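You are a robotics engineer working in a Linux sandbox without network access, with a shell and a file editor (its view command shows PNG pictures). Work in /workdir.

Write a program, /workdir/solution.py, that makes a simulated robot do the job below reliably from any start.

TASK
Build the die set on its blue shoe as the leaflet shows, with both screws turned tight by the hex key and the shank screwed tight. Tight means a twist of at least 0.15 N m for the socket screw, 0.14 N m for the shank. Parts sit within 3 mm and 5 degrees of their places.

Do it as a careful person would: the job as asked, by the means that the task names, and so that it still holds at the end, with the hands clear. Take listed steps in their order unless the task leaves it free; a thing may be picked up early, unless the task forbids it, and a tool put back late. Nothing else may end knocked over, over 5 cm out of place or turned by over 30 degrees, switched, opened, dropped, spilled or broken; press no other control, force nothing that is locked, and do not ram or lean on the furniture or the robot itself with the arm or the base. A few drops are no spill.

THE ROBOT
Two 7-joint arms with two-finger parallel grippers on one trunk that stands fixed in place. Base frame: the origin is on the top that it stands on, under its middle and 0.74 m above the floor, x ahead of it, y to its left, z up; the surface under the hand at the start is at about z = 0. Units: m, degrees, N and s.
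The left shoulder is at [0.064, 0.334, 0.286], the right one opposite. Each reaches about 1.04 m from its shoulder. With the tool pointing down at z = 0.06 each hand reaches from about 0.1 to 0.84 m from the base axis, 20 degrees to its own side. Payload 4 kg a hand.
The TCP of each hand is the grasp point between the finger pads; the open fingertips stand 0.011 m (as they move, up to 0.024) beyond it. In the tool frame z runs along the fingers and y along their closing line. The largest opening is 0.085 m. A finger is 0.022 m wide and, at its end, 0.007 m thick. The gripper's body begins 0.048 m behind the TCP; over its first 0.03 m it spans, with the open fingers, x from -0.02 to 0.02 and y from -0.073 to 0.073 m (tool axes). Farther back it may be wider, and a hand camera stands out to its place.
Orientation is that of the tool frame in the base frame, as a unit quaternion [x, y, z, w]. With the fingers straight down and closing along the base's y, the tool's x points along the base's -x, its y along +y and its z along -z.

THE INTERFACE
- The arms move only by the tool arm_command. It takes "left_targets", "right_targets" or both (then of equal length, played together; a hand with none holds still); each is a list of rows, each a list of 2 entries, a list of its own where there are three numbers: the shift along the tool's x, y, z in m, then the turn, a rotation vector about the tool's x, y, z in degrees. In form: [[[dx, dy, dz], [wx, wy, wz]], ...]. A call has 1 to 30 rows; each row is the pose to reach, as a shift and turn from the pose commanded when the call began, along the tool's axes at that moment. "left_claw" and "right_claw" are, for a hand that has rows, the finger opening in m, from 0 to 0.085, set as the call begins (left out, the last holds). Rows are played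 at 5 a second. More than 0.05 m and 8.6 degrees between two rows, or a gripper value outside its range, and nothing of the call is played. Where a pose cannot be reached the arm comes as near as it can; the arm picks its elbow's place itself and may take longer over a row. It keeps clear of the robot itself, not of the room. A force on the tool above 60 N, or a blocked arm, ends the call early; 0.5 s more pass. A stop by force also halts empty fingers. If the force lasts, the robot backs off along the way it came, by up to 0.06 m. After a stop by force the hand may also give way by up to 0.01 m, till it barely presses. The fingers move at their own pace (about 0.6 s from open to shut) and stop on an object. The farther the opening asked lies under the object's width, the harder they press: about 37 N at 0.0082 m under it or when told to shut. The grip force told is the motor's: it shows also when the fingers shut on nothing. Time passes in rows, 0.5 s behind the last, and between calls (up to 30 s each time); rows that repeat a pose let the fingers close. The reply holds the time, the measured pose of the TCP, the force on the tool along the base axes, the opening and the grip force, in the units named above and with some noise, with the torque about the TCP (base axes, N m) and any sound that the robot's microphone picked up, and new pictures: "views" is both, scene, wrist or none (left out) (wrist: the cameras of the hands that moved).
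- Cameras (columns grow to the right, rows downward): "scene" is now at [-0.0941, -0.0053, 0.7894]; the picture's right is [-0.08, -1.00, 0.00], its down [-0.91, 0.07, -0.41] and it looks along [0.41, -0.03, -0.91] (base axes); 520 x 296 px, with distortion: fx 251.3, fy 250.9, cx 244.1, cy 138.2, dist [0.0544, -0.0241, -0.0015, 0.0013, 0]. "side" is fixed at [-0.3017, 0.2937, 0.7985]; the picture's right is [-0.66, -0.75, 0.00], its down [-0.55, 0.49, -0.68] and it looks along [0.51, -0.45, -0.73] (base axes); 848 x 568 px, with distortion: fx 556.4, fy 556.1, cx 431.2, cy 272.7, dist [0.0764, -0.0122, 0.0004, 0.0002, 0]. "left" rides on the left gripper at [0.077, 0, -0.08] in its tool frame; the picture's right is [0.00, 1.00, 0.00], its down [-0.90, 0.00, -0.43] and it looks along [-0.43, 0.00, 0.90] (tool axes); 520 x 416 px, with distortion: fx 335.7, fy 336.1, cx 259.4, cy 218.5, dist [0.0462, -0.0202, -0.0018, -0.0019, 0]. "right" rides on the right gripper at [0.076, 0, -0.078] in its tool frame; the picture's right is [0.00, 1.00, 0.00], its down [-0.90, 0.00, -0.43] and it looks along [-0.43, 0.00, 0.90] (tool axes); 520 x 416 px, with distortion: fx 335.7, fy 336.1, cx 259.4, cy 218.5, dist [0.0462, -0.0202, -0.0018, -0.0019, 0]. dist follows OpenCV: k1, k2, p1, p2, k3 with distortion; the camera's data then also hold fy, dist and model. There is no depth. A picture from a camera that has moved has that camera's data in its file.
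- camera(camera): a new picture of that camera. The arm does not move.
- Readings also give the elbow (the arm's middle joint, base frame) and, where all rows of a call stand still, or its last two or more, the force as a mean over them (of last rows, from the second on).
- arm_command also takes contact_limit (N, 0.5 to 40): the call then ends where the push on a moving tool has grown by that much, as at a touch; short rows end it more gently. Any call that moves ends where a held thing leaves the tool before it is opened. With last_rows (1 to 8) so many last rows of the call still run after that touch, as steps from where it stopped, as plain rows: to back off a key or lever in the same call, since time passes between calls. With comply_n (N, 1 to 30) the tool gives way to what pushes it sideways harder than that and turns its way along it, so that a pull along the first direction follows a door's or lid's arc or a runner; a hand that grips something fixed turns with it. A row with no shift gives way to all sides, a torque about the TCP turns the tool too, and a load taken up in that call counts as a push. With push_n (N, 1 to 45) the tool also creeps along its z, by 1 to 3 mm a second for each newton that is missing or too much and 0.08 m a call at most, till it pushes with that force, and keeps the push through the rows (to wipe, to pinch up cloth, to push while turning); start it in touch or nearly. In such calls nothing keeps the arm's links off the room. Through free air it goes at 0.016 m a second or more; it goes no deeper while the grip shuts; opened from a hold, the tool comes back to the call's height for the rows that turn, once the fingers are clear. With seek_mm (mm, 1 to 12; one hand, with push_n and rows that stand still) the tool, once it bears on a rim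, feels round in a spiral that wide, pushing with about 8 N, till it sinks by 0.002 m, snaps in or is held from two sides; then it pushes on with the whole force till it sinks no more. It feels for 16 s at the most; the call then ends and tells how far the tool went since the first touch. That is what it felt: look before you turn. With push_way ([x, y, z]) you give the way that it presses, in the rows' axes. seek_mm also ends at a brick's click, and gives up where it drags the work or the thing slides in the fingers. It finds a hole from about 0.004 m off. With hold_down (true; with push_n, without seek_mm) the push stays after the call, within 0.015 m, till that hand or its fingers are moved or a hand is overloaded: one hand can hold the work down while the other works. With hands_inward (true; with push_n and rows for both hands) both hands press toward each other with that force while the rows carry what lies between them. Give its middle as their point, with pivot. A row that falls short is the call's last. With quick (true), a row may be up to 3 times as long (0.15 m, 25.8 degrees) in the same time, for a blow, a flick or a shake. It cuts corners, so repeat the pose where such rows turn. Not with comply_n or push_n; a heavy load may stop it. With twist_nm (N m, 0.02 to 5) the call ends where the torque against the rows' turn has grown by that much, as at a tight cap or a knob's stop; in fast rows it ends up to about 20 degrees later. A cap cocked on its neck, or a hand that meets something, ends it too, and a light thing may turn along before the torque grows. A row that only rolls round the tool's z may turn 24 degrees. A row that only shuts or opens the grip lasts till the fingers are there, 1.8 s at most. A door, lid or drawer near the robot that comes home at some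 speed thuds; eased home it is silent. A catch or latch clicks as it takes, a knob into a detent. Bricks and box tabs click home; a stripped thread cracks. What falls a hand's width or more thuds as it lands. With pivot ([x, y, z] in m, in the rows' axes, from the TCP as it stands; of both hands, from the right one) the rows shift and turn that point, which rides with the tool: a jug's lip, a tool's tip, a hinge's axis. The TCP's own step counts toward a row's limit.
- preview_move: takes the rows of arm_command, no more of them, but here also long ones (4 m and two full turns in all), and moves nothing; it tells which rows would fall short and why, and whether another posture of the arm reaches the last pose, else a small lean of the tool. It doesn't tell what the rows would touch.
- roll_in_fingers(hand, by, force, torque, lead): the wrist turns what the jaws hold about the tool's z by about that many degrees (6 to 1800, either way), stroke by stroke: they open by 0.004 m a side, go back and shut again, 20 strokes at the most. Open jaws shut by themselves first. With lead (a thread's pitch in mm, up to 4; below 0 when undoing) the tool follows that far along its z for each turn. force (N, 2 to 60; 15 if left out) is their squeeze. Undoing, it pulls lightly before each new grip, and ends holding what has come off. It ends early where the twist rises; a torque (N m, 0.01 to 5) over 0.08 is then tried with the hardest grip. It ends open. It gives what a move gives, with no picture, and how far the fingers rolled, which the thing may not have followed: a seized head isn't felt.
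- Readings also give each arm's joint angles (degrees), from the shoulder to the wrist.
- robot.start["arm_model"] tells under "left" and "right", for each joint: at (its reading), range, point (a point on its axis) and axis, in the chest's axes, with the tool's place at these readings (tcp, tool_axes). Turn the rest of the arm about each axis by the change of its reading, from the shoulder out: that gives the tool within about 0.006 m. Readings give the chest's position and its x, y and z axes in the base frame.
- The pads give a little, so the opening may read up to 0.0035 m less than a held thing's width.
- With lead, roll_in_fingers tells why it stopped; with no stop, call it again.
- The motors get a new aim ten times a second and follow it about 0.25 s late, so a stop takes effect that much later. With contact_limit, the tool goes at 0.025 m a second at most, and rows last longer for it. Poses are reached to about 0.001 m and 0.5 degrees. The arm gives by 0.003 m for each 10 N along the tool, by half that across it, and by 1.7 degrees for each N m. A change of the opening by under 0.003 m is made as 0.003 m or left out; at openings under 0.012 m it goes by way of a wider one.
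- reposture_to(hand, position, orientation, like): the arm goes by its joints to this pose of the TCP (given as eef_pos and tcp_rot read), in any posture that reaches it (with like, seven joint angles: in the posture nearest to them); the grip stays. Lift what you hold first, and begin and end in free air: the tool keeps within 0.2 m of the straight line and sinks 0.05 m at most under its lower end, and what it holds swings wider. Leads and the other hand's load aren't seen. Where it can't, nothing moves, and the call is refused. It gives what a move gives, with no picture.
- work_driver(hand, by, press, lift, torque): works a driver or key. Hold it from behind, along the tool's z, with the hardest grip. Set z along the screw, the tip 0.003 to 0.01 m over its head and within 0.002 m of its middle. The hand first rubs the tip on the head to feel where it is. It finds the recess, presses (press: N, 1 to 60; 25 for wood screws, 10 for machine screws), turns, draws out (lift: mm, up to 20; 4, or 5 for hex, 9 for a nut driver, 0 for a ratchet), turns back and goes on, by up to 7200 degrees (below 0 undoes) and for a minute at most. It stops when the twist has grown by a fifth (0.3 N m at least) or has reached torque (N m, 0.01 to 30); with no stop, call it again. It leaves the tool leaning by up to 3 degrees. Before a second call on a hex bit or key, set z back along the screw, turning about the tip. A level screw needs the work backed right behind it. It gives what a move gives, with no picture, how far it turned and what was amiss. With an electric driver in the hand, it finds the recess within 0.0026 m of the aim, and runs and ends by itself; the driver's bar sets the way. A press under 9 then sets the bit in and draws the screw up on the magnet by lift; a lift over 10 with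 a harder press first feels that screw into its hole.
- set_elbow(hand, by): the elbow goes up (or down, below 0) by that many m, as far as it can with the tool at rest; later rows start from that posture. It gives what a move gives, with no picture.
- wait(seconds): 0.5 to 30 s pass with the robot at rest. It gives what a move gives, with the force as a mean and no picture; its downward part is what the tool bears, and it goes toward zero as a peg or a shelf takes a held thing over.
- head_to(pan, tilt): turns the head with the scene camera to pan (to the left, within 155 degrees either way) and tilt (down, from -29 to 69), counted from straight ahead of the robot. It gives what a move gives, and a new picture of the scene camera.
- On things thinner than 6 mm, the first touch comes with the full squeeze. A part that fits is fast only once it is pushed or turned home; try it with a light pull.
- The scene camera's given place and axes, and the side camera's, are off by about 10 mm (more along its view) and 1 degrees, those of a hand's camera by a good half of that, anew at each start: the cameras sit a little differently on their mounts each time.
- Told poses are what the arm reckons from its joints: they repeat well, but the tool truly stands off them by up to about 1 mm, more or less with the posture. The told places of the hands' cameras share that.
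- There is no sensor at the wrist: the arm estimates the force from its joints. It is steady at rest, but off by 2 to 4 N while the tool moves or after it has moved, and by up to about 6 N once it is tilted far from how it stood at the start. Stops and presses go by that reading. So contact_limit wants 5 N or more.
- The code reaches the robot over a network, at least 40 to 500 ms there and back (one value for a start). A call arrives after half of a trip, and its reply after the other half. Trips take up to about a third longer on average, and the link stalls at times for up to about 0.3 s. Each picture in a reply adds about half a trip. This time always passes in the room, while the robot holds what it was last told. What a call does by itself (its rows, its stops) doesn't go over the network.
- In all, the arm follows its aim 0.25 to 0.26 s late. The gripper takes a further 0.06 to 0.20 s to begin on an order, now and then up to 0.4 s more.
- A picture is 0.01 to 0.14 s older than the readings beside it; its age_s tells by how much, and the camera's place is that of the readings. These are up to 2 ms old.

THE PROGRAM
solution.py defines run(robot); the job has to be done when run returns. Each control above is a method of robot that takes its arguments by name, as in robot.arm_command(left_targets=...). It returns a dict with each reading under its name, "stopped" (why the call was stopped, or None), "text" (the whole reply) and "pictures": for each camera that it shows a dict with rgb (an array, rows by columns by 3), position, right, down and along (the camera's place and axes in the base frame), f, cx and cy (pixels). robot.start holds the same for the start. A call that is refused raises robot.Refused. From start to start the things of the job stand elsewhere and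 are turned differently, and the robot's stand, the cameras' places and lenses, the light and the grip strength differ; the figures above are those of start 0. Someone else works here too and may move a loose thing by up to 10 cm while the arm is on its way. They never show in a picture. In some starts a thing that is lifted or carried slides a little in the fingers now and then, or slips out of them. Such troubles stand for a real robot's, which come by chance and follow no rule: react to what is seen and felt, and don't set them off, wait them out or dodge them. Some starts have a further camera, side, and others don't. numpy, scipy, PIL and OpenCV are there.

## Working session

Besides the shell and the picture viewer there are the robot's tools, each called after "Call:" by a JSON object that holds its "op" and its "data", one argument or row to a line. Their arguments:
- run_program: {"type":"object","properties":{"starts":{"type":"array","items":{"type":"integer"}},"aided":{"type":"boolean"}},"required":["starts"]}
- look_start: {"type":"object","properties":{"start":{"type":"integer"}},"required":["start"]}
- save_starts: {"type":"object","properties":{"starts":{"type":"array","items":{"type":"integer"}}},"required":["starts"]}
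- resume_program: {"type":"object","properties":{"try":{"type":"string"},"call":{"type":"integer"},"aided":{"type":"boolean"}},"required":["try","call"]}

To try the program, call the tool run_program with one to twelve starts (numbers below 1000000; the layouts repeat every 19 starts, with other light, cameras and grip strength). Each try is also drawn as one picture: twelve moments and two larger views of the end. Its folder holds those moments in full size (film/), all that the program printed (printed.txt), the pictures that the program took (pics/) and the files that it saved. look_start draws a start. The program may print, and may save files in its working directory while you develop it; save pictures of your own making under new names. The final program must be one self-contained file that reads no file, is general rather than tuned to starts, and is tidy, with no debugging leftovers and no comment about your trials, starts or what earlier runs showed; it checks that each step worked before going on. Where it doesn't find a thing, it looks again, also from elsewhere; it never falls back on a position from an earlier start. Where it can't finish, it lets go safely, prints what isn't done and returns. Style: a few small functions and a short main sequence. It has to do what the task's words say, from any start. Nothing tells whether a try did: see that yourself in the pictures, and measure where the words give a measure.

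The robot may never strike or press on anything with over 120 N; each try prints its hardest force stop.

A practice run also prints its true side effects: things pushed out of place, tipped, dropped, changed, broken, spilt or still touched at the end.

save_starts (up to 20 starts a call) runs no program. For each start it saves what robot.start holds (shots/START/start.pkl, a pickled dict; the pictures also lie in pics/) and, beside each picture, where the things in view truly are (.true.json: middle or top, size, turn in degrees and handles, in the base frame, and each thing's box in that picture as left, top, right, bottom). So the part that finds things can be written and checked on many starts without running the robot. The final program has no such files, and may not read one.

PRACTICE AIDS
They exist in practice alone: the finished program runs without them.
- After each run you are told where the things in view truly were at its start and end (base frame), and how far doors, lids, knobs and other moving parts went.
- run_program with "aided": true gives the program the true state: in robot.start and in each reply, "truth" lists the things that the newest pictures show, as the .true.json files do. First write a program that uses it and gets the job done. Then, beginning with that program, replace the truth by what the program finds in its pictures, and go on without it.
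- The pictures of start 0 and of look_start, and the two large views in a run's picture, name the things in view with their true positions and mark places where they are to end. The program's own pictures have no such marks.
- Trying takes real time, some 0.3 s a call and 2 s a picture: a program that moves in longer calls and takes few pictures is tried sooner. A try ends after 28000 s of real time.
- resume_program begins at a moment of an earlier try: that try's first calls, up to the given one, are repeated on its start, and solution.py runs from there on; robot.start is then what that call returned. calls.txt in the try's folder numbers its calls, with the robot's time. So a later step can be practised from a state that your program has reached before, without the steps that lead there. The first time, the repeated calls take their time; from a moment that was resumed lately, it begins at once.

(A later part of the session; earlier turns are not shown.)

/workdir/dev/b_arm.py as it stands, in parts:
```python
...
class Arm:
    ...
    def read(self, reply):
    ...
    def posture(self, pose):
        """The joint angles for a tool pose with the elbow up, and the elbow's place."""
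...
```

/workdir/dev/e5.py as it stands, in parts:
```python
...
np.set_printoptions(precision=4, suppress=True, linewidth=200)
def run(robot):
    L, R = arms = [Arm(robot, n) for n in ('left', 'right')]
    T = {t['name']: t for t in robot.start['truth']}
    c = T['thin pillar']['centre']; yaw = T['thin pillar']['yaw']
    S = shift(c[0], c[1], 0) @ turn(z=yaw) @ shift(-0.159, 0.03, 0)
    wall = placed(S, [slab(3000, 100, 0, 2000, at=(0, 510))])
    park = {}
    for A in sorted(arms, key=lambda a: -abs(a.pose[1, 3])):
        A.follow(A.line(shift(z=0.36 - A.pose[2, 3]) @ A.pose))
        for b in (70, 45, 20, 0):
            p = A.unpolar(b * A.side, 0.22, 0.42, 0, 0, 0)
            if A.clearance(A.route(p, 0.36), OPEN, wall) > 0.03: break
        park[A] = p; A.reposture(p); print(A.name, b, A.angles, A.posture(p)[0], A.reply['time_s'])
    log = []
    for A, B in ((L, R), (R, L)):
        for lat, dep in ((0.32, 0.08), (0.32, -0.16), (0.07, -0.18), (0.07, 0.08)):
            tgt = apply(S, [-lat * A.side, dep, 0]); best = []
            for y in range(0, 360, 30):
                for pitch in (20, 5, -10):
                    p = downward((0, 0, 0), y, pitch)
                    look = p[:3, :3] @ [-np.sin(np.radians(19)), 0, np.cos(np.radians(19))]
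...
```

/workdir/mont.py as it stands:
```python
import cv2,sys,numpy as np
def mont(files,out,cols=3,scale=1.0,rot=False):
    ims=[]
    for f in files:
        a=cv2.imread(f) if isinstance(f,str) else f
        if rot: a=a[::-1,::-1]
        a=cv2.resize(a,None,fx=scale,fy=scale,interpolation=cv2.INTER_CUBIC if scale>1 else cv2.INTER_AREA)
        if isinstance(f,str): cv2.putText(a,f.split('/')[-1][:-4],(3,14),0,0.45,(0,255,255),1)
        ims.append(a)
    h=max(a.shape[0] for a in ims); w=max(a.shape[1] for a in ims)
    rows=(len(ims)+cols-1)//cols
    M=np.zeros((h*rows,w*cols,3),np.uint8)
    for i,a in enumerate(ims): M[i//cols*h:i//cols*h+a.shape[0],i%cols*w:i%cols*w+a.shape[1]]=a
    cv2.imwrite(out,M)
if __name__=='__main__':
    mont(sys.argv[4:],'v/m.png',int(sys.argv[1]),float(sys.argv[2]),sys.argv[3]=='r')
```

Call:
{"op": "run_program", "data": {
  "starts": [1,4,11,14],
  "aided": true
}}

```text
start 1: the program crashed; ended at 18 s after 7 calls; force stops 0; side effects: none; picture: runs/006_start1/film.png
truly, at the start (base frame, m): thin pillar middle [0.096, -0.038, 0.056], turned -135.0 degrees; thick pillar middle [0.068, -0.066, 0.056], turned -135.0 degrees; die block middle [0.422, 0.13, 0.008], turned 126.0 degrees; die bush middle [0.365, 0.068, 0.008], turned -43.0 degrees; stripper plate middle [0.287, 0.373, 0.006], turned -54.0 degrees; die spring middle [0.485, 0.229, 0.025], turned -168.0 degrees; die spring middle [0.161, 0.257, 0.025], turned 140.0 degrees; top plate middle [0.359, 0.215, 0.01], turned -136.0 degrees; punch middle [0.326, 0.031, 0.028], turned -5.0 degrees; socket screw middle [0.083, -0.118, 0.005], turned 155.0 degrees; socket screw middle [-0.033, -0.125, 0.005], turned 131.0 degrees; shank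 middle [0.21, -0.169, 0.016], turned -1.0 degrees; leaflet middle [0.411, -0.228, 0.133], turned -139.0 degrees; die shoe middle [0.23, 0.053, 0.021], turned -135.0 degrees; tool oil spray can middle [0.805, 0.111, 0.1], turned -138.0 degrees; hex key middle [0.098, -0.199, 0.063], turned -135.0 degrees
truly, at the end (base frame, m): thin pillar middle [0.096, -0.038, 0.056], turned -135.0 degrees; thick pillar middle [0.068, -0.066, 0.056], turned -135.0 degrees; die block middle [0.422, 0.13, 0.008], turned 126.0 degrees; die bush middle [0.365, 0.068, 0.008], turned -43.0 degrees; stripper plate middle [0.287, 0.373, 0.006], turned -54.0 degrees; die spring middle [0.485, 0.229, 0.025], turned -168.0 degrees; die spring middle [0.161, 0.257, 0.025], turned 140.0 degrees; top plate middle [0.359, 0.215, 0.01], turned -136.0 degrees; punch middle [0.326, 0.031, 0.028], turned -5.0 degrees; socket screw middle [0.083, -0.118, 0.005], turned 155.0 degrees; socket screw middle [-0.033, -0.125, 0.005], turned 131.0 degrees; shank middle [0.21, -0.169, 0.016], turned -1.0 degrees; leaflet middle [0.411, -0.228, 0.133], turned -139.0 degrees; die shoe middle [0.23, 0.053, 0.021], turned -135.0 degrees; tool oil spray can middle [0.805, 0.111, 0.1], turned -138.0 degrees; hex key middle [0.098, -0.199, 0.063], turned -135.0 degrees
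left 70 [-71.0, -12.8, -0.4, 96.6, -0.2, 96.1, 0.3] [-70.     -12.7218   0.      96.6505  -0.      96.0712  -0.    ] 8.3
right 0 [16.6, 5.5, -2.5, 81.3, 2.3, 93.6, 65.8] [  0.     -12.7204   0.      96.6311   0.      96.0892   0.    ] 14.3
Traceback (most recent call last):
  File "solution.py", line 365, in run
    A.follow(way); log.append((A.name, 'survey', A.picture(), A.pose)); print(A.name, lat, dep, A.polar(p), A.reply['time_s']); break
                                                 ~~~~~~~~~^^
  File "solution.py", line 334, in picture
    return self.read(self.robot.camera(camera=self.name))["pictures"][self.name]
           ~~~~~~~~~^^^^^^^^^^^^^^^^^^^^^^^^^^^^^^^^^^^^^
  File "solution.py", line 205, in read
    self.pose = shift(*reply[f"{self.name}_eef_pos"])
                       ~~~~~^^^^^^^^^^^^^^^^^^^^^^^^
KeyError: 'left_eef_pos'

start 4: the program crashed; ended at 20 s after 7 calls; force stops 0; side effects: none; picture: runs/006_start4/film.png
truly, at the start (base frame, m): thin pillar middle [0.295, -0.159, 0.056], turned -90.0 degrees; thick pillar middle [0.295, -0.199, 0.056], turned -90.0 degrees; die block middle [0.235, 0.316, 0.008], turned -128.0 degrees; die bush middle [0.206, -0.013, 0.008], turned -71.0 degrees; stripper plate middle [0.351, 0.245, 0.006], turned -168.0 degrees; die spring middle [0.057, 0.076, 0.025], turned -131.0 degrees; die spring middle [0.266, 0.234, 0.025], turned -163.0 degrees; top plate middle [0.457, 0.262, 0.01], turned -100.0 degrees; punch middle [0.25, -0.147, 0.007], turned -68.0 degrees; socket screw middle [0.351, -0.248, 0.005], turned 6.0 degrees; socket screw middle [0.263, -0.245, 0.005], turned -16.0 degrees; shank middle [0.429, -0.061, 0.016], turned 173.0 degrees; hex key middle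 [0.41, -0.271, 0.063], turned -90.0 degrees; leaflet middle [0.633, 0.027, 0.133], turned -89.0 degrees; die shoe middle [0.325, 0.0, 0.021], turned -90.0 degrees; carton middle [0.691, -0.365, 0.025], turned -89.0 degrees
truly, at the end (base frame, m): thin pillar middle [0.295, -0.159, 0.056], turned -90.0 degrees; thick pillar middle [0.295, -0.199, 0.056], turned -90.0 degrees; die block middle [0.235, 0.316, 0.008], turned -128.0 degrees; die bush middle [0.206, -0.013, 0.008], turned -71.0 degrees; stripper plate middle [0.351, 0.245, 0.006], turned -168.0 degrees; die spring middle [0.057, 0.076, 0.025], turned -131.0 degrees; die spring middle [0.266, 0.234, 0.025], turned -163.0 degrees; top plate middle [0.457, 0.262, 0.01], turned -100.0 degrees; punch middle [0.25, -0.147, 0.007], turned -68.0 degrees; socket screw middle [0.351, -0.248, 0.005], turned 6.0 degrees; socket screw middle [0.263, -0.245, 0.005], turned -16.0 degrees; shank middle [0.429, -0.061, 0.016], turned 173.0 degrees; tool oil spray can middle [0.691, 0.448, 0.1], turned -93.0 degrees; die shoe middle [0.325, 0.0, 0.021], turned -90.0 degrees; leaflet middle [0.633, 0.027, 0.133], turned -89.0 degrees
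right 70 [-68.5, -12.7, 1.0, 96.6, 0.5, 96.2, -0.4] [-70.     -12.7144   0.      96.6539   0.      96.0605   0.    ] 8.9
left 70 [-68.3, -12.8, 1.1, 96.8, 0.5, 96.1, -0.6] [-70.     -12.7234   0.      96.6627  -0.      96.0607  -0.    ] 17.7
Traceback (most recent call last):
  File "solution.py", line 365, in run
    A.follow(way); log.append((A.name, 'survey', A.picture(), A.pose)); print(A.name, lat, dep, A.polar(p), A.reply['time_s']); break
                                                 ~~~~~~~~~^^
  File "solution.py", line 334, in picture
    return self.read(self.robot.camera(camera=self.name))["pictures"][self.name]
           ~~~~~~~~~^^^^^^^^^^^^^^^^^^^^^^^^^^^^^^^^^^^^^
  File "solution.py", line 205, in read
    self.pose = shift(*reply[f"{self.name}_eef_pos"])
                       ~~~~~^^^^^^^^^^^^^^^^^^^^^^^^
KeyError: 'left_eef_pos'

start 11: the program crashed; ended at 23 s after 7 calls; force stops 0; side effects: none; picture: runs/006_start11/film.png
truly, at the start (base frame, m): thin pillar middle [0.295, -0.059, 0.056], turned -90.0 degrees; thick pillar middle [0.295, -0.099, 0.056], turned -90.0 degrees; die block middle [0.221, 0.124, 0.008], turned 29.0 degrees; die bush middle [0.251, 0.003, 0.008], turned -64.0 degrees; stripper plate middle [0.319, 0.32, 0.006], turned -71.0 degrees; die spring middle [0.136, 0.403, 0.025], turned 127.0 degrees; die spring middle [0.305, 0.234, 0.025], turned -23.0 degrees; top plate middle [0.447, 0.356, 0.01], turned -55.0 degrees; punch middle [0.393, 0.199, 0.028], turned 55.0 degrees; socket screw middle [0.185, -0.218, 0.005], turned -2.0 degrees; socket screw middle [0.214, -0.114, 0.005], turned 86.0 degrees; shank middle [0.472, 0.001, 0.016], turned 111.0 degrees; hex key middle [0.41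, -0.171, 0.063], turned -90.0 degrees; leaflet middle [0.649, 0.027, 0.133], turned -97.0 degrees; carton middle [0.691, -0.265, 0.025], turned -89.0 degrees; die shoe middle [0.325, 0.1, 0.021], turned -90.0 degrees
truly, at the end (base frame, m): thin pillar middle [0.295, -0.059, 0.056], turned -90.0 degrees; thick pillar middle [0.295, -0.099, 0.056], turned -90.0 degrees; die block middle [0.221, 0.124, 0.008], turned 29.0 degrees; die bush middle [0.251, 0.003, 0.008], turned -64.0 degrees; stripper plate middle [0.319, 0.32, 0.006], turned -71.0 degrees; die spring middle [0.136, 0.403, 0.025], turned 127.0 degrees; die spring middle [0.305, 0.234, 0.025], turned -23.0 degrees; top plate middle [0.447, 0.356, 0.01], turned -55.0 degrees; punch middle [0.393, 0.199, 0.028], turned 55.0 degrees; socket screw middle [0.185, -0.218, 0.005], turned -2.0 degrees; socket screw middle [0.214, -0.114, 0.005], turned 86.0 degrees; shank middle [0.472, 0.001, 0.016], turned 111.0 degrees; tool oil spray can middle [0.691, 0.548, 0.1], turned -93.0 degrees; die shoe middle [0.325, 0.1, 0.021], turned -90.0 degrees
left 70 [-69.8, -12.7, 0.4, 96.6, 0.0, 96.1, 0.4] [-70.     -12.7258   0.      96.6869  -0.      96.0389  -0.    ] 9.1
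right 70 [-69.7, -12.6, 0.4, 96.6, 0.2, 96.2, 0.0] [-70.     -12.7241   0.      96.6784   0.      96.0457   0.    ] 18.8
Traceback (most recent call last):
  File "solution.py", line 365, in run
    A.follow(way); log.append((A.name, 'survey', A.picture(), A.pose)); print(A.name, lat, dep, A.polar(p), A.reply['time_s']); break
                                                 ~~~~~~~~~^^
  File "solution.py", line 334, in picture
    return self.read(self.robot.camera(camera=self.name))["pictures"][self.name]
           ~~~~~~~~~^^^^^^^^^^^^^^^^^^^^^^^^^^^^^^^^^^^^^
  File "solution.py", line 205, in read
    self.pose = shift(*reply[f"{self.name}_eef_pos"])
                       ~~~~~^^^^^^^^^^^^^^^^^^^^^^^^
KeyError: 'left_eef_pos'

start 14: the program crashed; ended at 23 s after 7 calls; force stops 0; side effects: none; picture: runs/006_start14/film.png
truly, at the start (base frame, m): thin pillar middle [0.245, -0.209, 0.056], turned -90.0 degrees; thick pillar middle [0.245, -0.249, 0.056], turned -90.0 degrees; die block middle [0.143, -0.147, 0.008], turned 53.0 degrees; die bush middle [0.18, -0.079, 0.008], turned -118.0 degrees; stripper plate middle [0.39, 0.22, 0.006], turned -19.0 degrees; die spring middle [0.317, 0.064, 0.025], turned 165.0 degrees; die spring middle [0.387, 0.044, 0.025], turned -42.0 degrees; top plate middle [0.203, 0.094, 0.01], turned 176.0 degrees; punch middle [0.369, -0.052, 0.028], turned -79.0 degrees; socket screw middle [0.167, -0.408, 0.005], turned 172.0 degrees; socket screw middle [0.305, -0.214, 0.005], turned 11.0 degrees; shank middle [0.393, -0.152, 0.016], turned -165.0 degrees; die shoe middle [0.275, -0.05, 0.021], turned -90.0 degrees; leaflet middle [0.595, -0.063, 0.133], turned -91.0 degrees; paste tin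 middle [0.641, -0.522, 0.023], turned -93.0 degrees; hex key middle [0.36, -0.321, 0.063], turned -90.0 degrees
truly, at the end (base frame, m): thin pillar middle [0.245, -0.209, 0.056], turned -90.0 degrees; thick pillar middle [0.245, -0.249, 0.056], turned -90.0 degrees; die block middle [0.143, -0.147, 0.008], turned 53.0 degrees; die bush middle [0.18, -0.079, 0.008], turned -118.0 degrees; stripper plate middle [0.39, 0.22, 0.006], turned -19.0 degrees; die spring middle [0.317, 0.064, 0.025], turned 165.0 degrees; die spring middle [0.387, 0.044, 0.025], turned -42.0 degrees; top plate middle [0.203, 0.094, 0.01], turned 176.0 degrees; punch middle [0.369, -0.052, 0.028], turned -79.0 degrees; socket screw middle [0.167, -0.408, 0.005], turned 172.0 degrees; socket screw middle [0.305, -0.214, 0.005], turned 11.0 degrees; shank middle [0.393, -0.152, 0.016], turned -165.0 degrees; tool oil spray can middle [0.641, 0.398, 0.1], turned -93.0 degrees; die shoe middle [0.275, -0.05, 0.021], turned -90.0 degrees; hex key middle [0.36, -0.321, 0.063], turned -90.0 degrees
right 70 [-66.8, -12.7, 2.3, 96.7, 0.6, 96.2, -0.8] [-70.     -12.718    0.      96.6439   0.      96.0741   0.    ] 9.5
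left 70 [-68.2, -12.8, 1.4, 96.8, 0.4, 95.9, -0.5] [-70.     -12.715    0.      96.6525  -0.      96.0625  -0.    ] 19.2
Traceback (most recent call last):
  File "solution.py", line 365, in run
    A.follow(way); log.append((A.name, 'survey', A.picture(), A.pose)); print(A.name, lat, dep, A.polar(p), A.reply['time_s']); break
                                                 ~~~~~~~~~^^
  File "solution.py", line 334, in picture
    return self.read(self.robot.camera(camera=self.name))["pictures"][self.name]
           ~~~~~~~~~^^^^^^^^^^^^^^^^^^^^^^^^^^^^^^^^^^^^^
  File "solution.py", line 205, in read
    self.pose = shift(*reply[f"{self.name}_eef_pos"])
                       ~~~~~^^^^^^^^^^^^^^^^^^^^^^^^
KeyError: 'left_eef_pos'
```

```bash
cd /workdir; ls -ld --time-style=full-iso runs/*; cat $(ls -d runs/* | tail -4 | head -1)/printed.txt | cut -c1-200
```

```text
drwxr-xr-x 4 agent agent 4096 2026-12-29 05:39:08.210050147 +0000 runs/002_start6
drwxr-xr-x 4 agent agent 4096 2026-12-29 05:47:19.870070885 +0000 runs/003_start6
drwxr-xr-x 4 agent agent 4096 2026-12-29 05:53:18.310086003 +0000 runs/004_start6
drwxr-xr-x 4 agent agent 4096 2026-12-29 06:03:04.934110746 +0000 runs/005_start6
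drwxr-xr-x 4 agent agent 4096 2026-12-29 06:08:03.474123338 +0000 runs/006_start1
drwxr-xr-x 4 agent agent 4096 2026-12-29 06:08:05.218123411 +0000 runs/006_start11
drwxr-xr-x 4 agent agent 4096 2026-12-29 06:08:05.706123432 +0000 runs/006_start14
drwxr-xr-x 4 agent agent 4096 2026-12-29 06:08:03.238123328 +0000 runs/006_start4
left 70 [-71.0, -12.8, -0.4, 96.6, -0.2, 96.1, 0.3] [-70.     -12.7218   0.      96.6505  -0.      96.0712  -0.    ] 8.3
right 0 [16.6, 5.5, -2.5, 81.3, 2.3, 93.6, 65.8] [  0.     -12.7204   0.      96.6311   0.      96.0892   0.    ] 14.3
Traceback (most recent call last):
  File "solution.py", line 365, in run
    A.follow(way); log.append((A.name, 'survey', A.picture(), A.pose)); print(A.name, lat, dep, A.polar(p), A.reply['time_s']); break
                                                 ~~~~~~~~~^^
  File "solution.py", line 334, in picture
    return self.read(self.robot.camera(camera=self.name))["pictures"][self.name]
           ~~~~~~~~~^^^^^^^^^^^^^^^^^^^^^^^^^^^^^^^^^^^^^
  File "solution.py", line 205, in read
    self.pose = shift(*reply[f"{self.name}_eef_pos"])
                       ~~~~~^^^^^^^^^^^^^^^^^^^^^^^^
KeyError: 'left_eef_pos'
```

```bash
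cd /workdir; python3 - <<'E'
s=open('dev/b_arm.py').read()
s=s.replace('''return self.read(self.robot.camera(camera=self.name))["pictures"][self.name]''','''return self.robot.camera(camera=self.name)["pictures"][self.name]''')
open('dev/b_arm.py','w').write(s)
s=open('dev/e5.py').read()
s=s.replace("print(A.name, b, A.angles, A.posture(p)[0], A.reply['time_s'])","P(A.name, b, A.angles, A.posture(p)[0], A.reply['time_s'], A.reply['stopped'], [l for l in A.reply['text'].split('\\n') if not l.startswith(('left_','right_','chest','head','truth'))])")
s=s.replace("print(","P(").replace("def run(robot):","def P(*a): print(*a, file=open('log.txt', 'a'))\ndef run(robot):")
open('dev/e5.py','w').write(s)
E
cat dev/a_world.py dev/b_arm.py dev/e5.py > solution.py
```

```text
(no output)
```

Call:
{"op": "run_program", "data": {
  "starts": [1,4,11,14,0,2,13,8],
  "aided": true
}}

```text
start 1: the program crashed; ended at 71 s after 40 calls; force stops 0; side effects: none; picture: runs/007_start1/film.png
truly, at the start (base frame, m): thin pillar middle [0.096, -0.038, 0.056], turned -135.0 degrees; thick pillar middle [0.068, -0.066, 0.056], turned -135.0 degrees; die block middle [0.422, 0.13, 0.008], turned 126.0 degrees; die bush middle [0.365, 0.068, 0.008], turned -43.0 degrees; stripper plate middle [0.287, 0.373, 0.006], turned -54.0 degrees; die spring middle [0.485, 0.229, 0.025], turned -168.0 degrees; die spring middle [0.161, 0.257, 0.025], turned 140.0 degrees; top plate middle [0.359, 0.215, 0.01], turned -136.0 degrees; punch middle [0.326, 0.031, 0.028], turned -5.0 degrees; socket screw middle [0.083, -0.118, 0.005], turned 155.0 degrees; socket screw middle [-0.033, -0.125, 0.005], turned 131.0 degrees; shank middle [0.21, -0.169, 0.016], turned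 -1.0 degrees; leaflet middle [0.411, -0.228, 0.133], turned -139.0 degrees; die shoe middle [0.23, 0.053, 0.021], turned -135.0 degrees; tool oil spray can middle [0.805, 0.111, 0.1], turned -138.0 degrees; hex key middle [0.098, -0.199, 0.063], turned -135.0 degrees
truly, at the end (base frame, m): thin pillar middle [0.096, -0.038, 0.056], turned -135.0 degrees; thick pillar middle [0.068, -0.066, 0.056], turned -135.0 degrees; die block middle [0.422, 0.13, 0.008], turned 126.0 degrees; die bush middle [0.365, 0.068, 0.008], turned -43.0 degrees; stripper plate middle [0.287, 0.373, 0.006], turned -54.0 degrees; die spring middle [0.485, 0.229, 0.025], turned -168.0 degrees; die spring middle [0.161, 0.257, 0.025], turned 140.0 degrees; top plate middle [0.359, 0.215, 0.01], turned -136.0 degrees; punch middle [0.326, 0.031, 0.028], turned -5.0 degrees; socket screw middle [0.083, -0.118, 0.005], turned 155.0 degrees; socket screw middle [-0.033, -0.125, 0.005], turned 131.0 degrees; shank middle [0.21, -0.169, 0.016], turned -1.0 degrees; leaflet middle [0.411, -0.228, 0.133], turned -139.0 degrees; hex key middle [0.098, -0.199, 0.063], turned -135.0 degrees; carton middle [0.23, -0.464, 0.025], turned -134.0 degrees
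Traceback (most recent call last):
  File "solution.py", line 372, in run
    A.follow(A.route(park[A], 0.3)); P(A.reply['time_s'], A.angles)
    ~~~~~~~~^^^^^^^^^^^^^^^^^^^^^^^
  File "solution.py", line 313, in follow
    raise Trouble(f"the {self.name} arm did not get there ({stopped or 'out of reach'})")
<run_path>.Trouble: the right arm did not get there (stopped in row 16 (right hand): the arm was blocked; the commanded pose is now the measured one)

start 4: the program crashed; ended at 75 s after 43 calls; force stops 0; side effects: none; picture: runs/007_start4/film.png
truly, at the start (base frame, m): thin pillar middle [0.295, -0.159, 0.056], turned -90.0 degrees; thick pillar middle [0.295, -0.199, 0.056], turned -90.0 degrees; die block middle [0.235, 0.316, 0.008], turned -128.0 degrees; die bush middle [0.206, -0.013, 0.008], turned -71.0 degrees; stripper plate middle [0.351, 0.245, 0.006], turned -168.0 degrees; die spring middle [0.057, 0.076, 0.025], turned -131.0 degrees; die spring middle [0.266, 0.234, 0.025], turned -163.0 degrees; top plate middle [0.457, 0.262, 0.01], turned -100.0 degrees; punch middle [0.25, -0.147, 0.007], turned -68.0 degrees; socket screw middle [0.351, -0.248, 0.005], turned 6.0 degrees; socket screw middle [0.263, -0.245, 0.005], turned -16.0 degrees; shank middle [0.429, -0.061, 0.016], turned 173.0 degrees; hex key middle [0.41, -0.271, 0.063], turned -90.0 degrees; leaflet middle [0.633, 0.027, 0.133], turned -89.0 degrees; die shoe middle [0.325, 0.0, 0.021], turned -90.0 degrees; carton middle [0.691, -0.365, 0.025], turned -89.0 degrees
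truly, at the end (base frame, m): thin pillar middle [0.295, -0.159, 0.056], turned -90.0 degrees; thick pillar middle [0.295, -0.199, 0.056], turned -90.0 degrees; die block middle [0.235, 0.316, 0.008], turned -128.0 degrees; die bush middle [0.206, -0.013, 0.008], turned -71.0 degrees; stripper plate middle [0.351, 0.245, 0.006], turned -168.0 degrees; die spring middle [0.057, 0.076, 0.025], turned -131.0 degrees; die spring middle [0.266, 0.234, 0.025], turned -163.0 degrees; top plate middle [0.457, 0.262, 0.01], turned -100.0 degrees; punch middle [0.25, -0.147, 0.007], turned -68.0 degrees; socket screw middle [0.351, -0.248, 0.005], turned 6.0 degrees; socket screw middle [0.263, -0.245, 0.005], turned -16.0 degrees; shank middle [0.429, -0.061, 0.016], turned 173.0 degrees
Traceback (most recent call last):
  File "solution.py", line 372, in run
    A.follow(A.route(park[A], 0.3)); P(A.reply['time_s'], A.angles)
    ~~~~~~~~^^^^^^^^^^^^^^^^^^^^^^^
  File "solution.py", line 313, in follow
    raise Trouble(f"the {self.name} arm did not get there ({stopped or 'out of reach'})")
<run_path>.Trouble: the right arm did not get there (out of reach)

start 11: the program crashed; ended at 52 s after 23 calls; force stops 0; side effects: none; picture: runs/007_start11/film.png
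truly, at the start (base frame, m): thin pillar middle [0.295, -0.059, 0.056], turned -90.0 degrees; thick pillar middle [0.295, -0.099, 0.056], turned -90.0 degrees; die block middle [0.221, 0.124, 0.008], turned 29.0 degrees; die bush middle [0.251, 0.003, 0.008], turned -64.0 degrees; stripper plate middle [0.319, 0.32, 0.006], turned -71.0 degrees; die spring middle [0.136, 0.403, 0.025], turned 127.0 degrees; die spring middle [0.305, 0.234, 0.025], turned -23.0 degrees; top plate middle [0.447, 0.356, 0.01], turned -55.0 degrees; punch middle [0.393, 0.199, 0.028], turned 55.0 degrees; socket screw middle [0.185, -0.218, 0.005], turned -2.0 degrees; socket screw middle [0.214, -0.114, 0.005], turned 86.0 degrees; shank middle [0.472, 0.001, 0.016], turned 111.0 degrees; hex key middle [0.41, -0.171, 0.063], turned -90.0 degrees; leaflet middle [0.649, 0.027, 0.133], turned -97.0 degrees; carton middle [0.691, -0.265, 0.025], turned -89.0 degrees; die shoe middle [0.325, 0.1, 0.021], turned -90.0 degrees
truly, at the end (base frame, m): thin pillar middle [0.295, -0.059, 0.056], turned -90.0 degrees; thick pillar middle [0.295, -0.099, 0.056], turned -90.0 degrees; die block middle [0.221, 0.124, 0.008], turned 29.0 degrees; die bush middle [0.251, 0.003, 0.008], turned -64.0 degrees; stripper plate middle [0.319, 0.32, 0.006], turned -71.0 degrees; die spring middle [0.136, 0.403, 0.025], turned 127.0 degrees; die spring middle [0.305, 0.234, 0.025], turned -23.0 degrees; top plate middle [0.447, 0.356, 0.01], turned -55.0 degrees; punch middle [0.393, 0.199, 0.028], turned 55.0 degrees; socket screw middle [0.185, -0.218, 0.005], turned -2.0 degrees; socket screw middle [0.214, -0.114, 0.005], turned 86.0 degrees; shank middle [0.472, 0.001, 0.016], turned 111.0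 degrees
Traceback (most recent call last):
  File "solution.py", line 372, in run
    A.follow(A.route(park[A], 0.3)); P(A.reply['time_s'], A.angles)
    ~~~~~~~~^^^^^^^^^^^^^^^^^^^^^^^
  File "solution.py", line 313, in follow
    raise Trouble(f"the {self.name} arm did not get there ({stopped or 'out of reach'})")
<run_path>.Trouble: the left arm did not get there (out of reach)

start 14: the program ran to its end; ended at 92 s after 44 calls; force stops 0; side effects: none; picture: runs/007_start14/film.png
truly, at the start (base frame, m): thin pillar middle [0.245, -0.209, 0.056], turned -90.0 degrees; thick pillar middle [0.245, -0.249, 0.056], turned -90.0 degrees; die block middle [0.143, -0.147, 0.008], turned 53.0 degrees; die bush middle [0.18, -0.079, 0.008], turned -118.0 degrees; stripper plate middle [0.39, 0.22, 0.006], turned -19.0 degrees; die spring middle [0.317, 0.064, 0.025], turned 165.0 degrees; die spring middle [0.387, 0.044, 0.025], turned -42.0 degrees; top plate middle [0.203, 0.094, 0.01], turned 176.0 degrees; punch middle [0.369, -0.052, 0.028], turned -79.0 degrees; socket screw middle [0.167, -0.408, 0.005], turned 172.0 degrees; socket screw middle [0.305, -0.214, 0.005], turned 11.0 degrees; shank middle [0.393, -0.152, 0.016], turned -165.0 degrees; die shoe middle [0.275, -0.05, 0.021], turned -90.0 degrees; leaflet middle [0.595, -0.063, 0.133], turned -91.0 degrees; paste tin middle [0.641, -0.522, 0.023], turned -93.0 degrees; hex key middle [0.36, -0.321, 0.063], turned -90.0 degrees
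truly, at the end (base frame, m): thin pillar middle [0.245, -0.209, 0.056], turned -90.0 degrees; thick pillar middle [0.245, -0.249, 0.056], turned -90.0 degrees; die block middle [0.143, -0.147, 0.008], turned 53.0 degrees; die bush middle [0.18, -0.079, 0.008], turned -118.0 degrees; stripper plate middle [0.39, 0.22, 0.006], turned -19.0 degrees; die spring middle [0.317, 0.064, 0.025], turned 165.0 degrees; die spring middle [0.387, 0.044, 0.025], turned -42.0 degrees; top plate middle [0.203, 0.094, 0.01], turned 176.0 degrees; punch middle [0.369, -0.052, 0.028], turned -79.0 degrees; socket screw middle [0.167, -0.408, 0.005], turned 172.0 degrees; socket screw middle [0.305, -0.214, 0.005], turned 11.0 degrees; shank middle [0.393, -0.152, 0.016], turned -165.0 degrees; hex key middle [0.36, -0.321, 0.063], turned -90.0 degrees

start 0: the program crashed; ended at 57 s after 23 calls; force stops 0; side effects: none; picture: runs/007_start0/film.png
truly, at the start (base frame, m): thin pillar middle [0.245, -0.309, 0.056], turned -90.0 degrees; thick pillar middle [0.245, -0.349, 0.056], turned -90.0 degrees; die block middle [0.079, -0.192, 0.008], turned 99.0 degrees; die bush middle [0.136, 0.149, 0.008], turned 154.0 degrees; stripper plate middle [0.072, 0.224, 0.006], turned -122.0 degrees; die spring middle [0.478, 0.131, 0.025], turned -79.0 degrees; die spring middle [0.364, -0.039, 0.025], turned -108.0 degrees; top plate middle [0.24, 0.028, 0.01], turned -167.0 degrees; punch middle [0.171, -0.19, 0.028], turned -22.0 degrees; socket screw middle [0.198, -0.371, 0.005], turned -64.0 degrees; socket screw middle [0.302, -0.476, 0.005], turned 0.0 degrees; shank middle [0.403, -0.236, 0.016], turned 128.0 degrees; hex key middle [0.36, -0.421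, 0.063], turned -90.0 degrees; die shoe middle [0.275, -0.15, 0.021], turned -90.0 degrees; leaflet middle [0.591, -0.153, 0.133], turned -86.0 degrees; carton middle [0.641, -0.515, 0.025], turned -89.0 degrees
truly, at the end (base frame, m): thin pillar middle [0.245, -0.309, 0.056], turned -90.0 degrees; thick pillar middle [0.245, -0.349, 0.056], turned -90.0 degrees; die block middle [0.079, -0.192, 0.008], turned 99.0 degrees; die bush middle [0.136, 0.149, 0.008], turned 154.0 degrees; stripper plate middle [0.072, 0.224, 0.006], turned -122.0 degrees; die spring middle [0.478, 0.131, 0.025], turned -79.0 degrees; die spring middle [0.364, -0.039, 0.025], turned -108.0 degrees; top plate middle [0.24, 0.028, 0.01], turned -167.0 degrees; punch middle [0.171, -0.19, 0.028], turned -22.0 degrees; socket screw middle [0.198, -0.371, 0.005], turned -64.0 degrees; socket screw middle [0.302, -0.476, 0.005], turned 0.0 degrees; shank middle [0.403, -0.236, 0.016], turned 128.0 degrees; hex key middle [0.36, -0.421, 0.063], turned -90.0 degrees
Traceback (most recent call last):
  File "solution.py", line 372, in run
    A.follow(A.route(park[A], 0.3)); P(A.reply['time_s'], A.angles)
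    ~~~~~~~~^^^^^^^^^^^^^^^^^^^^^^^
  File "solution.py", line 313, in follow
    raise Trouble(f"the {self.name} arm did not get there ({stopped or 'out of reach'})")
<run_path>.Trouble: the left arm did not get there (out of reach)

start 2: the program ran to its end; ended at 90 s after 44 calls; force stops 0; side effects: none; picture: runs/007_start2/film.png
truly, at the start (base frame, m): thin pillar middle [0.295, -0.159, 0.056], turned -90.0 degrees; thick pillar middle [0.295, -0.199, 0.056], turned -90.0 degrees; die block middle [0.453, 0.023, 0.008], turned -36.0 degrees; die bush middle [0.2, -0.097, 0.008], turned 77.0 degrees; stripper plate middle [0.121, -0.027, 0.006], turned -52.0 degrees; die spring middle [0.289, 0.14, 0.025], turned -159.0 degrees; die spring middle [0.45, 0.113, 0.025], turned 84.0 degrees; top plate middle [0.24, 0.284, 0.01], turned -83.0 degrees; punch middle [0.212, -0.054, 0.028], turned 124.0 degrees; socket screw middle [0.195, -0.228, 0.005], turned 174.0 degrees; socket screw middle [0.222, -0.174, 0.005], turned -8.0 degrees; shank middle [0.443, -0.092, 0.016], turned -24.0 degrees; hex key middle [0.41, -0.271, 0.063], turned -90.0 degrees; leaflet middle [0.654, -0.024, 0.133], turned -92.0 degrees; carton middle [0.691, -0.365, 0.025], turned -89.0 degrees; paste tin middle [0.691, -0.472, 0.023], turned -93.0 degrees
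truly, at the end (base frame, m): thin pillar middle [0.295, -0.159, 0.056], turned -90.0 degrees; thick pillar middle [0.295, -0.199, 0.056], turned -90.0 degrees; die block middle [0.453, 0.023, 0.008], turned -36.0 degrees; die bush middle [0.2, -0.097, 0.008], turned 77.0 degrees; stripper plate middle [0.121, -0.027, 0.006], turned -52.0 degrees; die spring middle [0.289, 0.14, 0.025], turned -159.0 degrees; die spring middle [0.45, 0.113, 0.025], turned 84.0 degrees; top plate middle [0.24, 0.284, 0.01], turned -83.0 degrees; punch middle [0.212, -0.054, 0.028], turned 124.0 degrees; socket screw middle [0.195, -0.228, 0.005], turned 174.0 degrees; socket screw middle [0.222, -0.174, 0.005], turned -8.0 degrees; shank middle [0.443, -0.092, 0.016], turned -24.0 degrees

start 13: the program ran to its end; ended at 74 s after 43 calls; force stops 0; side effects: none; picture: runs/007_start13/film.png
truly, at the start (base frame, m): thin pillar middle [0.295, -0.109, 0.056], turned -90.0 degrees; thick pillar middle [0.295, -0.149, 0.056], turned -90.0 degrees; die block middle [0.287, 0.275, 0.008], turned -70.0 degrees; die bush middle [0.444, 0.094, 0.008], turned -110.0 degrees; stripper plate middle [0.428, 0.172, 0.006], turned -113.0 degrees; die spring middle [0.108, 0.192, 0.025], turned -129.0 degrees; die spring middle [0.438, 0.386, 0.025], turned -80.0 degrees; top plate middle [0.524, 0.401, 0.01], turned -93.0 degrees; punch middle [0.506, -0.081, 0.028], turned -137.0 degrees; socket screw middle [0.354, -0.101, 0.005], turned -37.0 degrees; socket screw middle [0.19, -0.117, 0.005], turned 165.0 degrees; shank middle [0.469, -0.017, 0.016], turned -103.0 degrees; hex key middle [0.41, -0.221, 0.063], turned -90.0 degrees; leaflet middle [0.646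, 0.036, 0.133], turned -91.0 degrees; die shoe middle [0.325, 0.05, 0.021], turned -90.0 degrees; tool oil spray can middle [0.691, 0.498, 0.1], turned -93.0 degrees
truly, at the end (base frame, m): thin pillar middle [0.295, -0.109, 0.056], turned -90.0 degrees; thick pillar middle [0.295, -0.149, 0.056], turned -90.0 degrees; die block middle [0.287, 0.275, 0.008], turned -70.0 degrees; die bush middle [0.444, 0.094, 0.008], turned -110.0 degrees; stripper plate middle [0.428, 0.172, 0.006], turned -113.0 degrees; die spring middle [0.108, 0.192, 0.025], turned -129.0 degrees; die spring middle [0.438, 0.386, 0.025], turned -80.0 degrees; top plate middle [0.524, 0.401, 0.01], turned -93.0 degrees; punch middle [0.506, -0.081, 0.028], turned -137.0 degrees; socket screw middle [0.354, -0.101, 0.005], turned -37.0 degrees; socket screw middle [0.19, -0.117, 0.005], turned 165.0 degrees; shank middle [0.469, -0.017, 0.016], turned -103.0 degrees

start 8: the program ran to its end; ended at 90 s after 43 calls; force stops 0; side effects: none; picture: runs/007_start8/film.png
truly, at the start (base frame, m): thin pillar middle [0.295, -0.059, 0.056], turned -90.0 degrees; thick pillar middle [0.295, -0.099, 0.056], turned -90.0 degrees; die block middle [0.243, 0.231, 0.008], turned 74.0 degrees; die bush middle [0.248, 0.363, 0.008], turned -46.0 degrees; stripper plate middle [0.527, 0.308, 0.006], turned 60.0 degrees; die spring middle [0.481, 0.116, 0.025], turned 48.0 degrees; die spring middle [0.187, 0.299, 0.025], turned 5.0 degrees; top plate middle [0.357, 0.306, 0.01], turned 103.0 degrees; punch middle [0.429, 0.033, 0.028], turned 91.0 degrees; socket screw middle [0.202, -0.058, 0.005], turned 155.0 degrees; socket screw middle [0.206, -0.224, 0.005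], turned 163.0 degrees; shank middle [0.45, -0.013, 0.016], turned -171.0 degrees; hex key middle [0.41, -0.171, 0.063], turned -90.0 degrees; die shoe middle [0.325, 0.1, 0.021], turned -90.0 degrees; tool oil spray can middle [0.691, 0.548, 0.1], turned -93.0 degrees; leaflet middle [0.652, 0.028, 0.133], turned -85.0 degrees
truly, at the end (base frame, m): thin pillar middle [0.295, -0.059, 0.056], turned -90.0 degrees; thick pillar middle [0.295, -0.099, 0.056], turned -90.0 degrees; die block middle [0.243, 0.231, 0.008], turned 74.0 degrees; die bush middle [0.248, 0.363, 0.008], turned -46.0 degrees; stripper plate middle [0.527, 0.308, 0.006], turned 60.0 degrees; die spring middle [0.481, 0.116, 0.025], turned 48.0 degrees; die spring middle [0.187, 0.299, 0.025], turned 5.0 degrees; top plate middle [0.357, 0.306, 0.01], turned 103.0 degrees; punch middle [0.429, 0.033, 0.028], turned 91.0 degrees; socket screw middle [0.202, -0.058, 0.005], turned 155.0 degrees; socket screw middle [0.206, -0.224, 0.005], turned 163.0 degrees; shank middle [0.45, -0.013, 0.016], turned -171.0 degrees
```

```bash
cd /workdir; ls -ld --time-style=full-iso runs/007* | cut -c44-; cat runs/007_start1/log.txt | cut -c1-400
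```

```text
:09:45.730127651 +0000 runs/007_start0
:09:54.930128039 +0000 runs/007_start1
:09:27.250126871 +0000 runs/007_start11
:10:11.478128737 +0000 runs/007_start13
:10:05.626128490 +0000 runs/007_start14
:10:24.234129275 +0000 runs/007_start2
:09:52.066127918 +0000 runs/007_start4
:10:24.382129281 +0000 runs/007_start8
left 70 [-69.6, -12.7, 0.6, 96.7, 0.1, 96.0, 0.1] [-70.     -12.7218   0.      96.6505  -0.      96.0712  -0.    ] 8.3 None ['time_s: 8.3']
right 0 [15.7, 4.4, -2.0, 82.8, 1.9, 93.3, 61.6] [  0.     -12.7204   0.      96.6311   0.      96.0892   0.    ] 14.2 stopped (right hand): the arm was blocked (forearm on something outside); the commanded pose is now the measured one ['time_s: 14.2', 'the right forearm leant on something, up to 26 N', 'stops so far: 1', 'stopped (right hand): the arm was blocked (forearm on something outside); t
left 0.32 0.08 [-19.9557   0.314    0.2685  -0.     -20.      19.9557] 18.1
left 0.32 -0.16 [ -6.2796   0.1474   0.2685  10.     -17.3205  36.2796] 21.0
left 0.07 -0.18 [-48.0416   0.1316   0.2836  -2.5     -4.3301  18.0416] 23.8
left 0.07 0.08 [-55.8087   0.2482   0.2685 -10.     -17.3205  25.8087] 26.0
45.5 [-162.5, 27.2, -129.8, 95.4, 20.9, 101.9, -36.0]
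right 0.32 0.08 [ 71.0958   0.2608   0.3046  -8.6603   5.     -11.0958] 48.5
right 0.32 -0.16 [  97.1649    0.1869    0.3046    5.        8.6603 -127.1649] 52.2
none 0.07 -0.18
right 0.07 0.08 [ 85.9933   0.2777   0.2685  -0.     -20.     -85.9933] 55.4
```

```bash
cd /workdir; ls runs/007_start1/film | head -20; for s in 4 11 0 14 2; do grep -v '^left [0-9-]*\.\|^right [0-9-]*\.' runs/007_start$s/log.txt | cut -c1-90 | tail -n +3; done; python3 mont.py 3 1 n runs/007_start1/film/$(ls runs/007_start1/film | sed -n 3p) runs/007_start1/film/$(ls runs/007_start1/film | sed -n 12p) $(ls runs/007_start1/pics/*right.png | tail -n +2 | head -4)
```

```text
00_0s.png
01_8s.png
02_14s.png
03_21s.png
04_26s.png
05_32s.png
06_38s.png
07_45s.png
08_52s.png
09_58s.png
10_67s.png
11_71s.png
48.1 [-128.0, -17.1, -37.0, 95.5, -10.1, 98.2, 20.9]
56.8 [-110.8, -14.5, -27.4, 95.9, -6.7, 96.9, 13.5]
90.9 [31.1, -37.9, 42.8, 97.9, 26.4, 109.5, -55.6]
55.7 [-161.5, 27.3, -129.3, 95.3, 21.0, 102.1, -36.7]
89.5 [-118.4, -15.2, -31.7, 96.2, -8.3, 96.8, 16.9]
```

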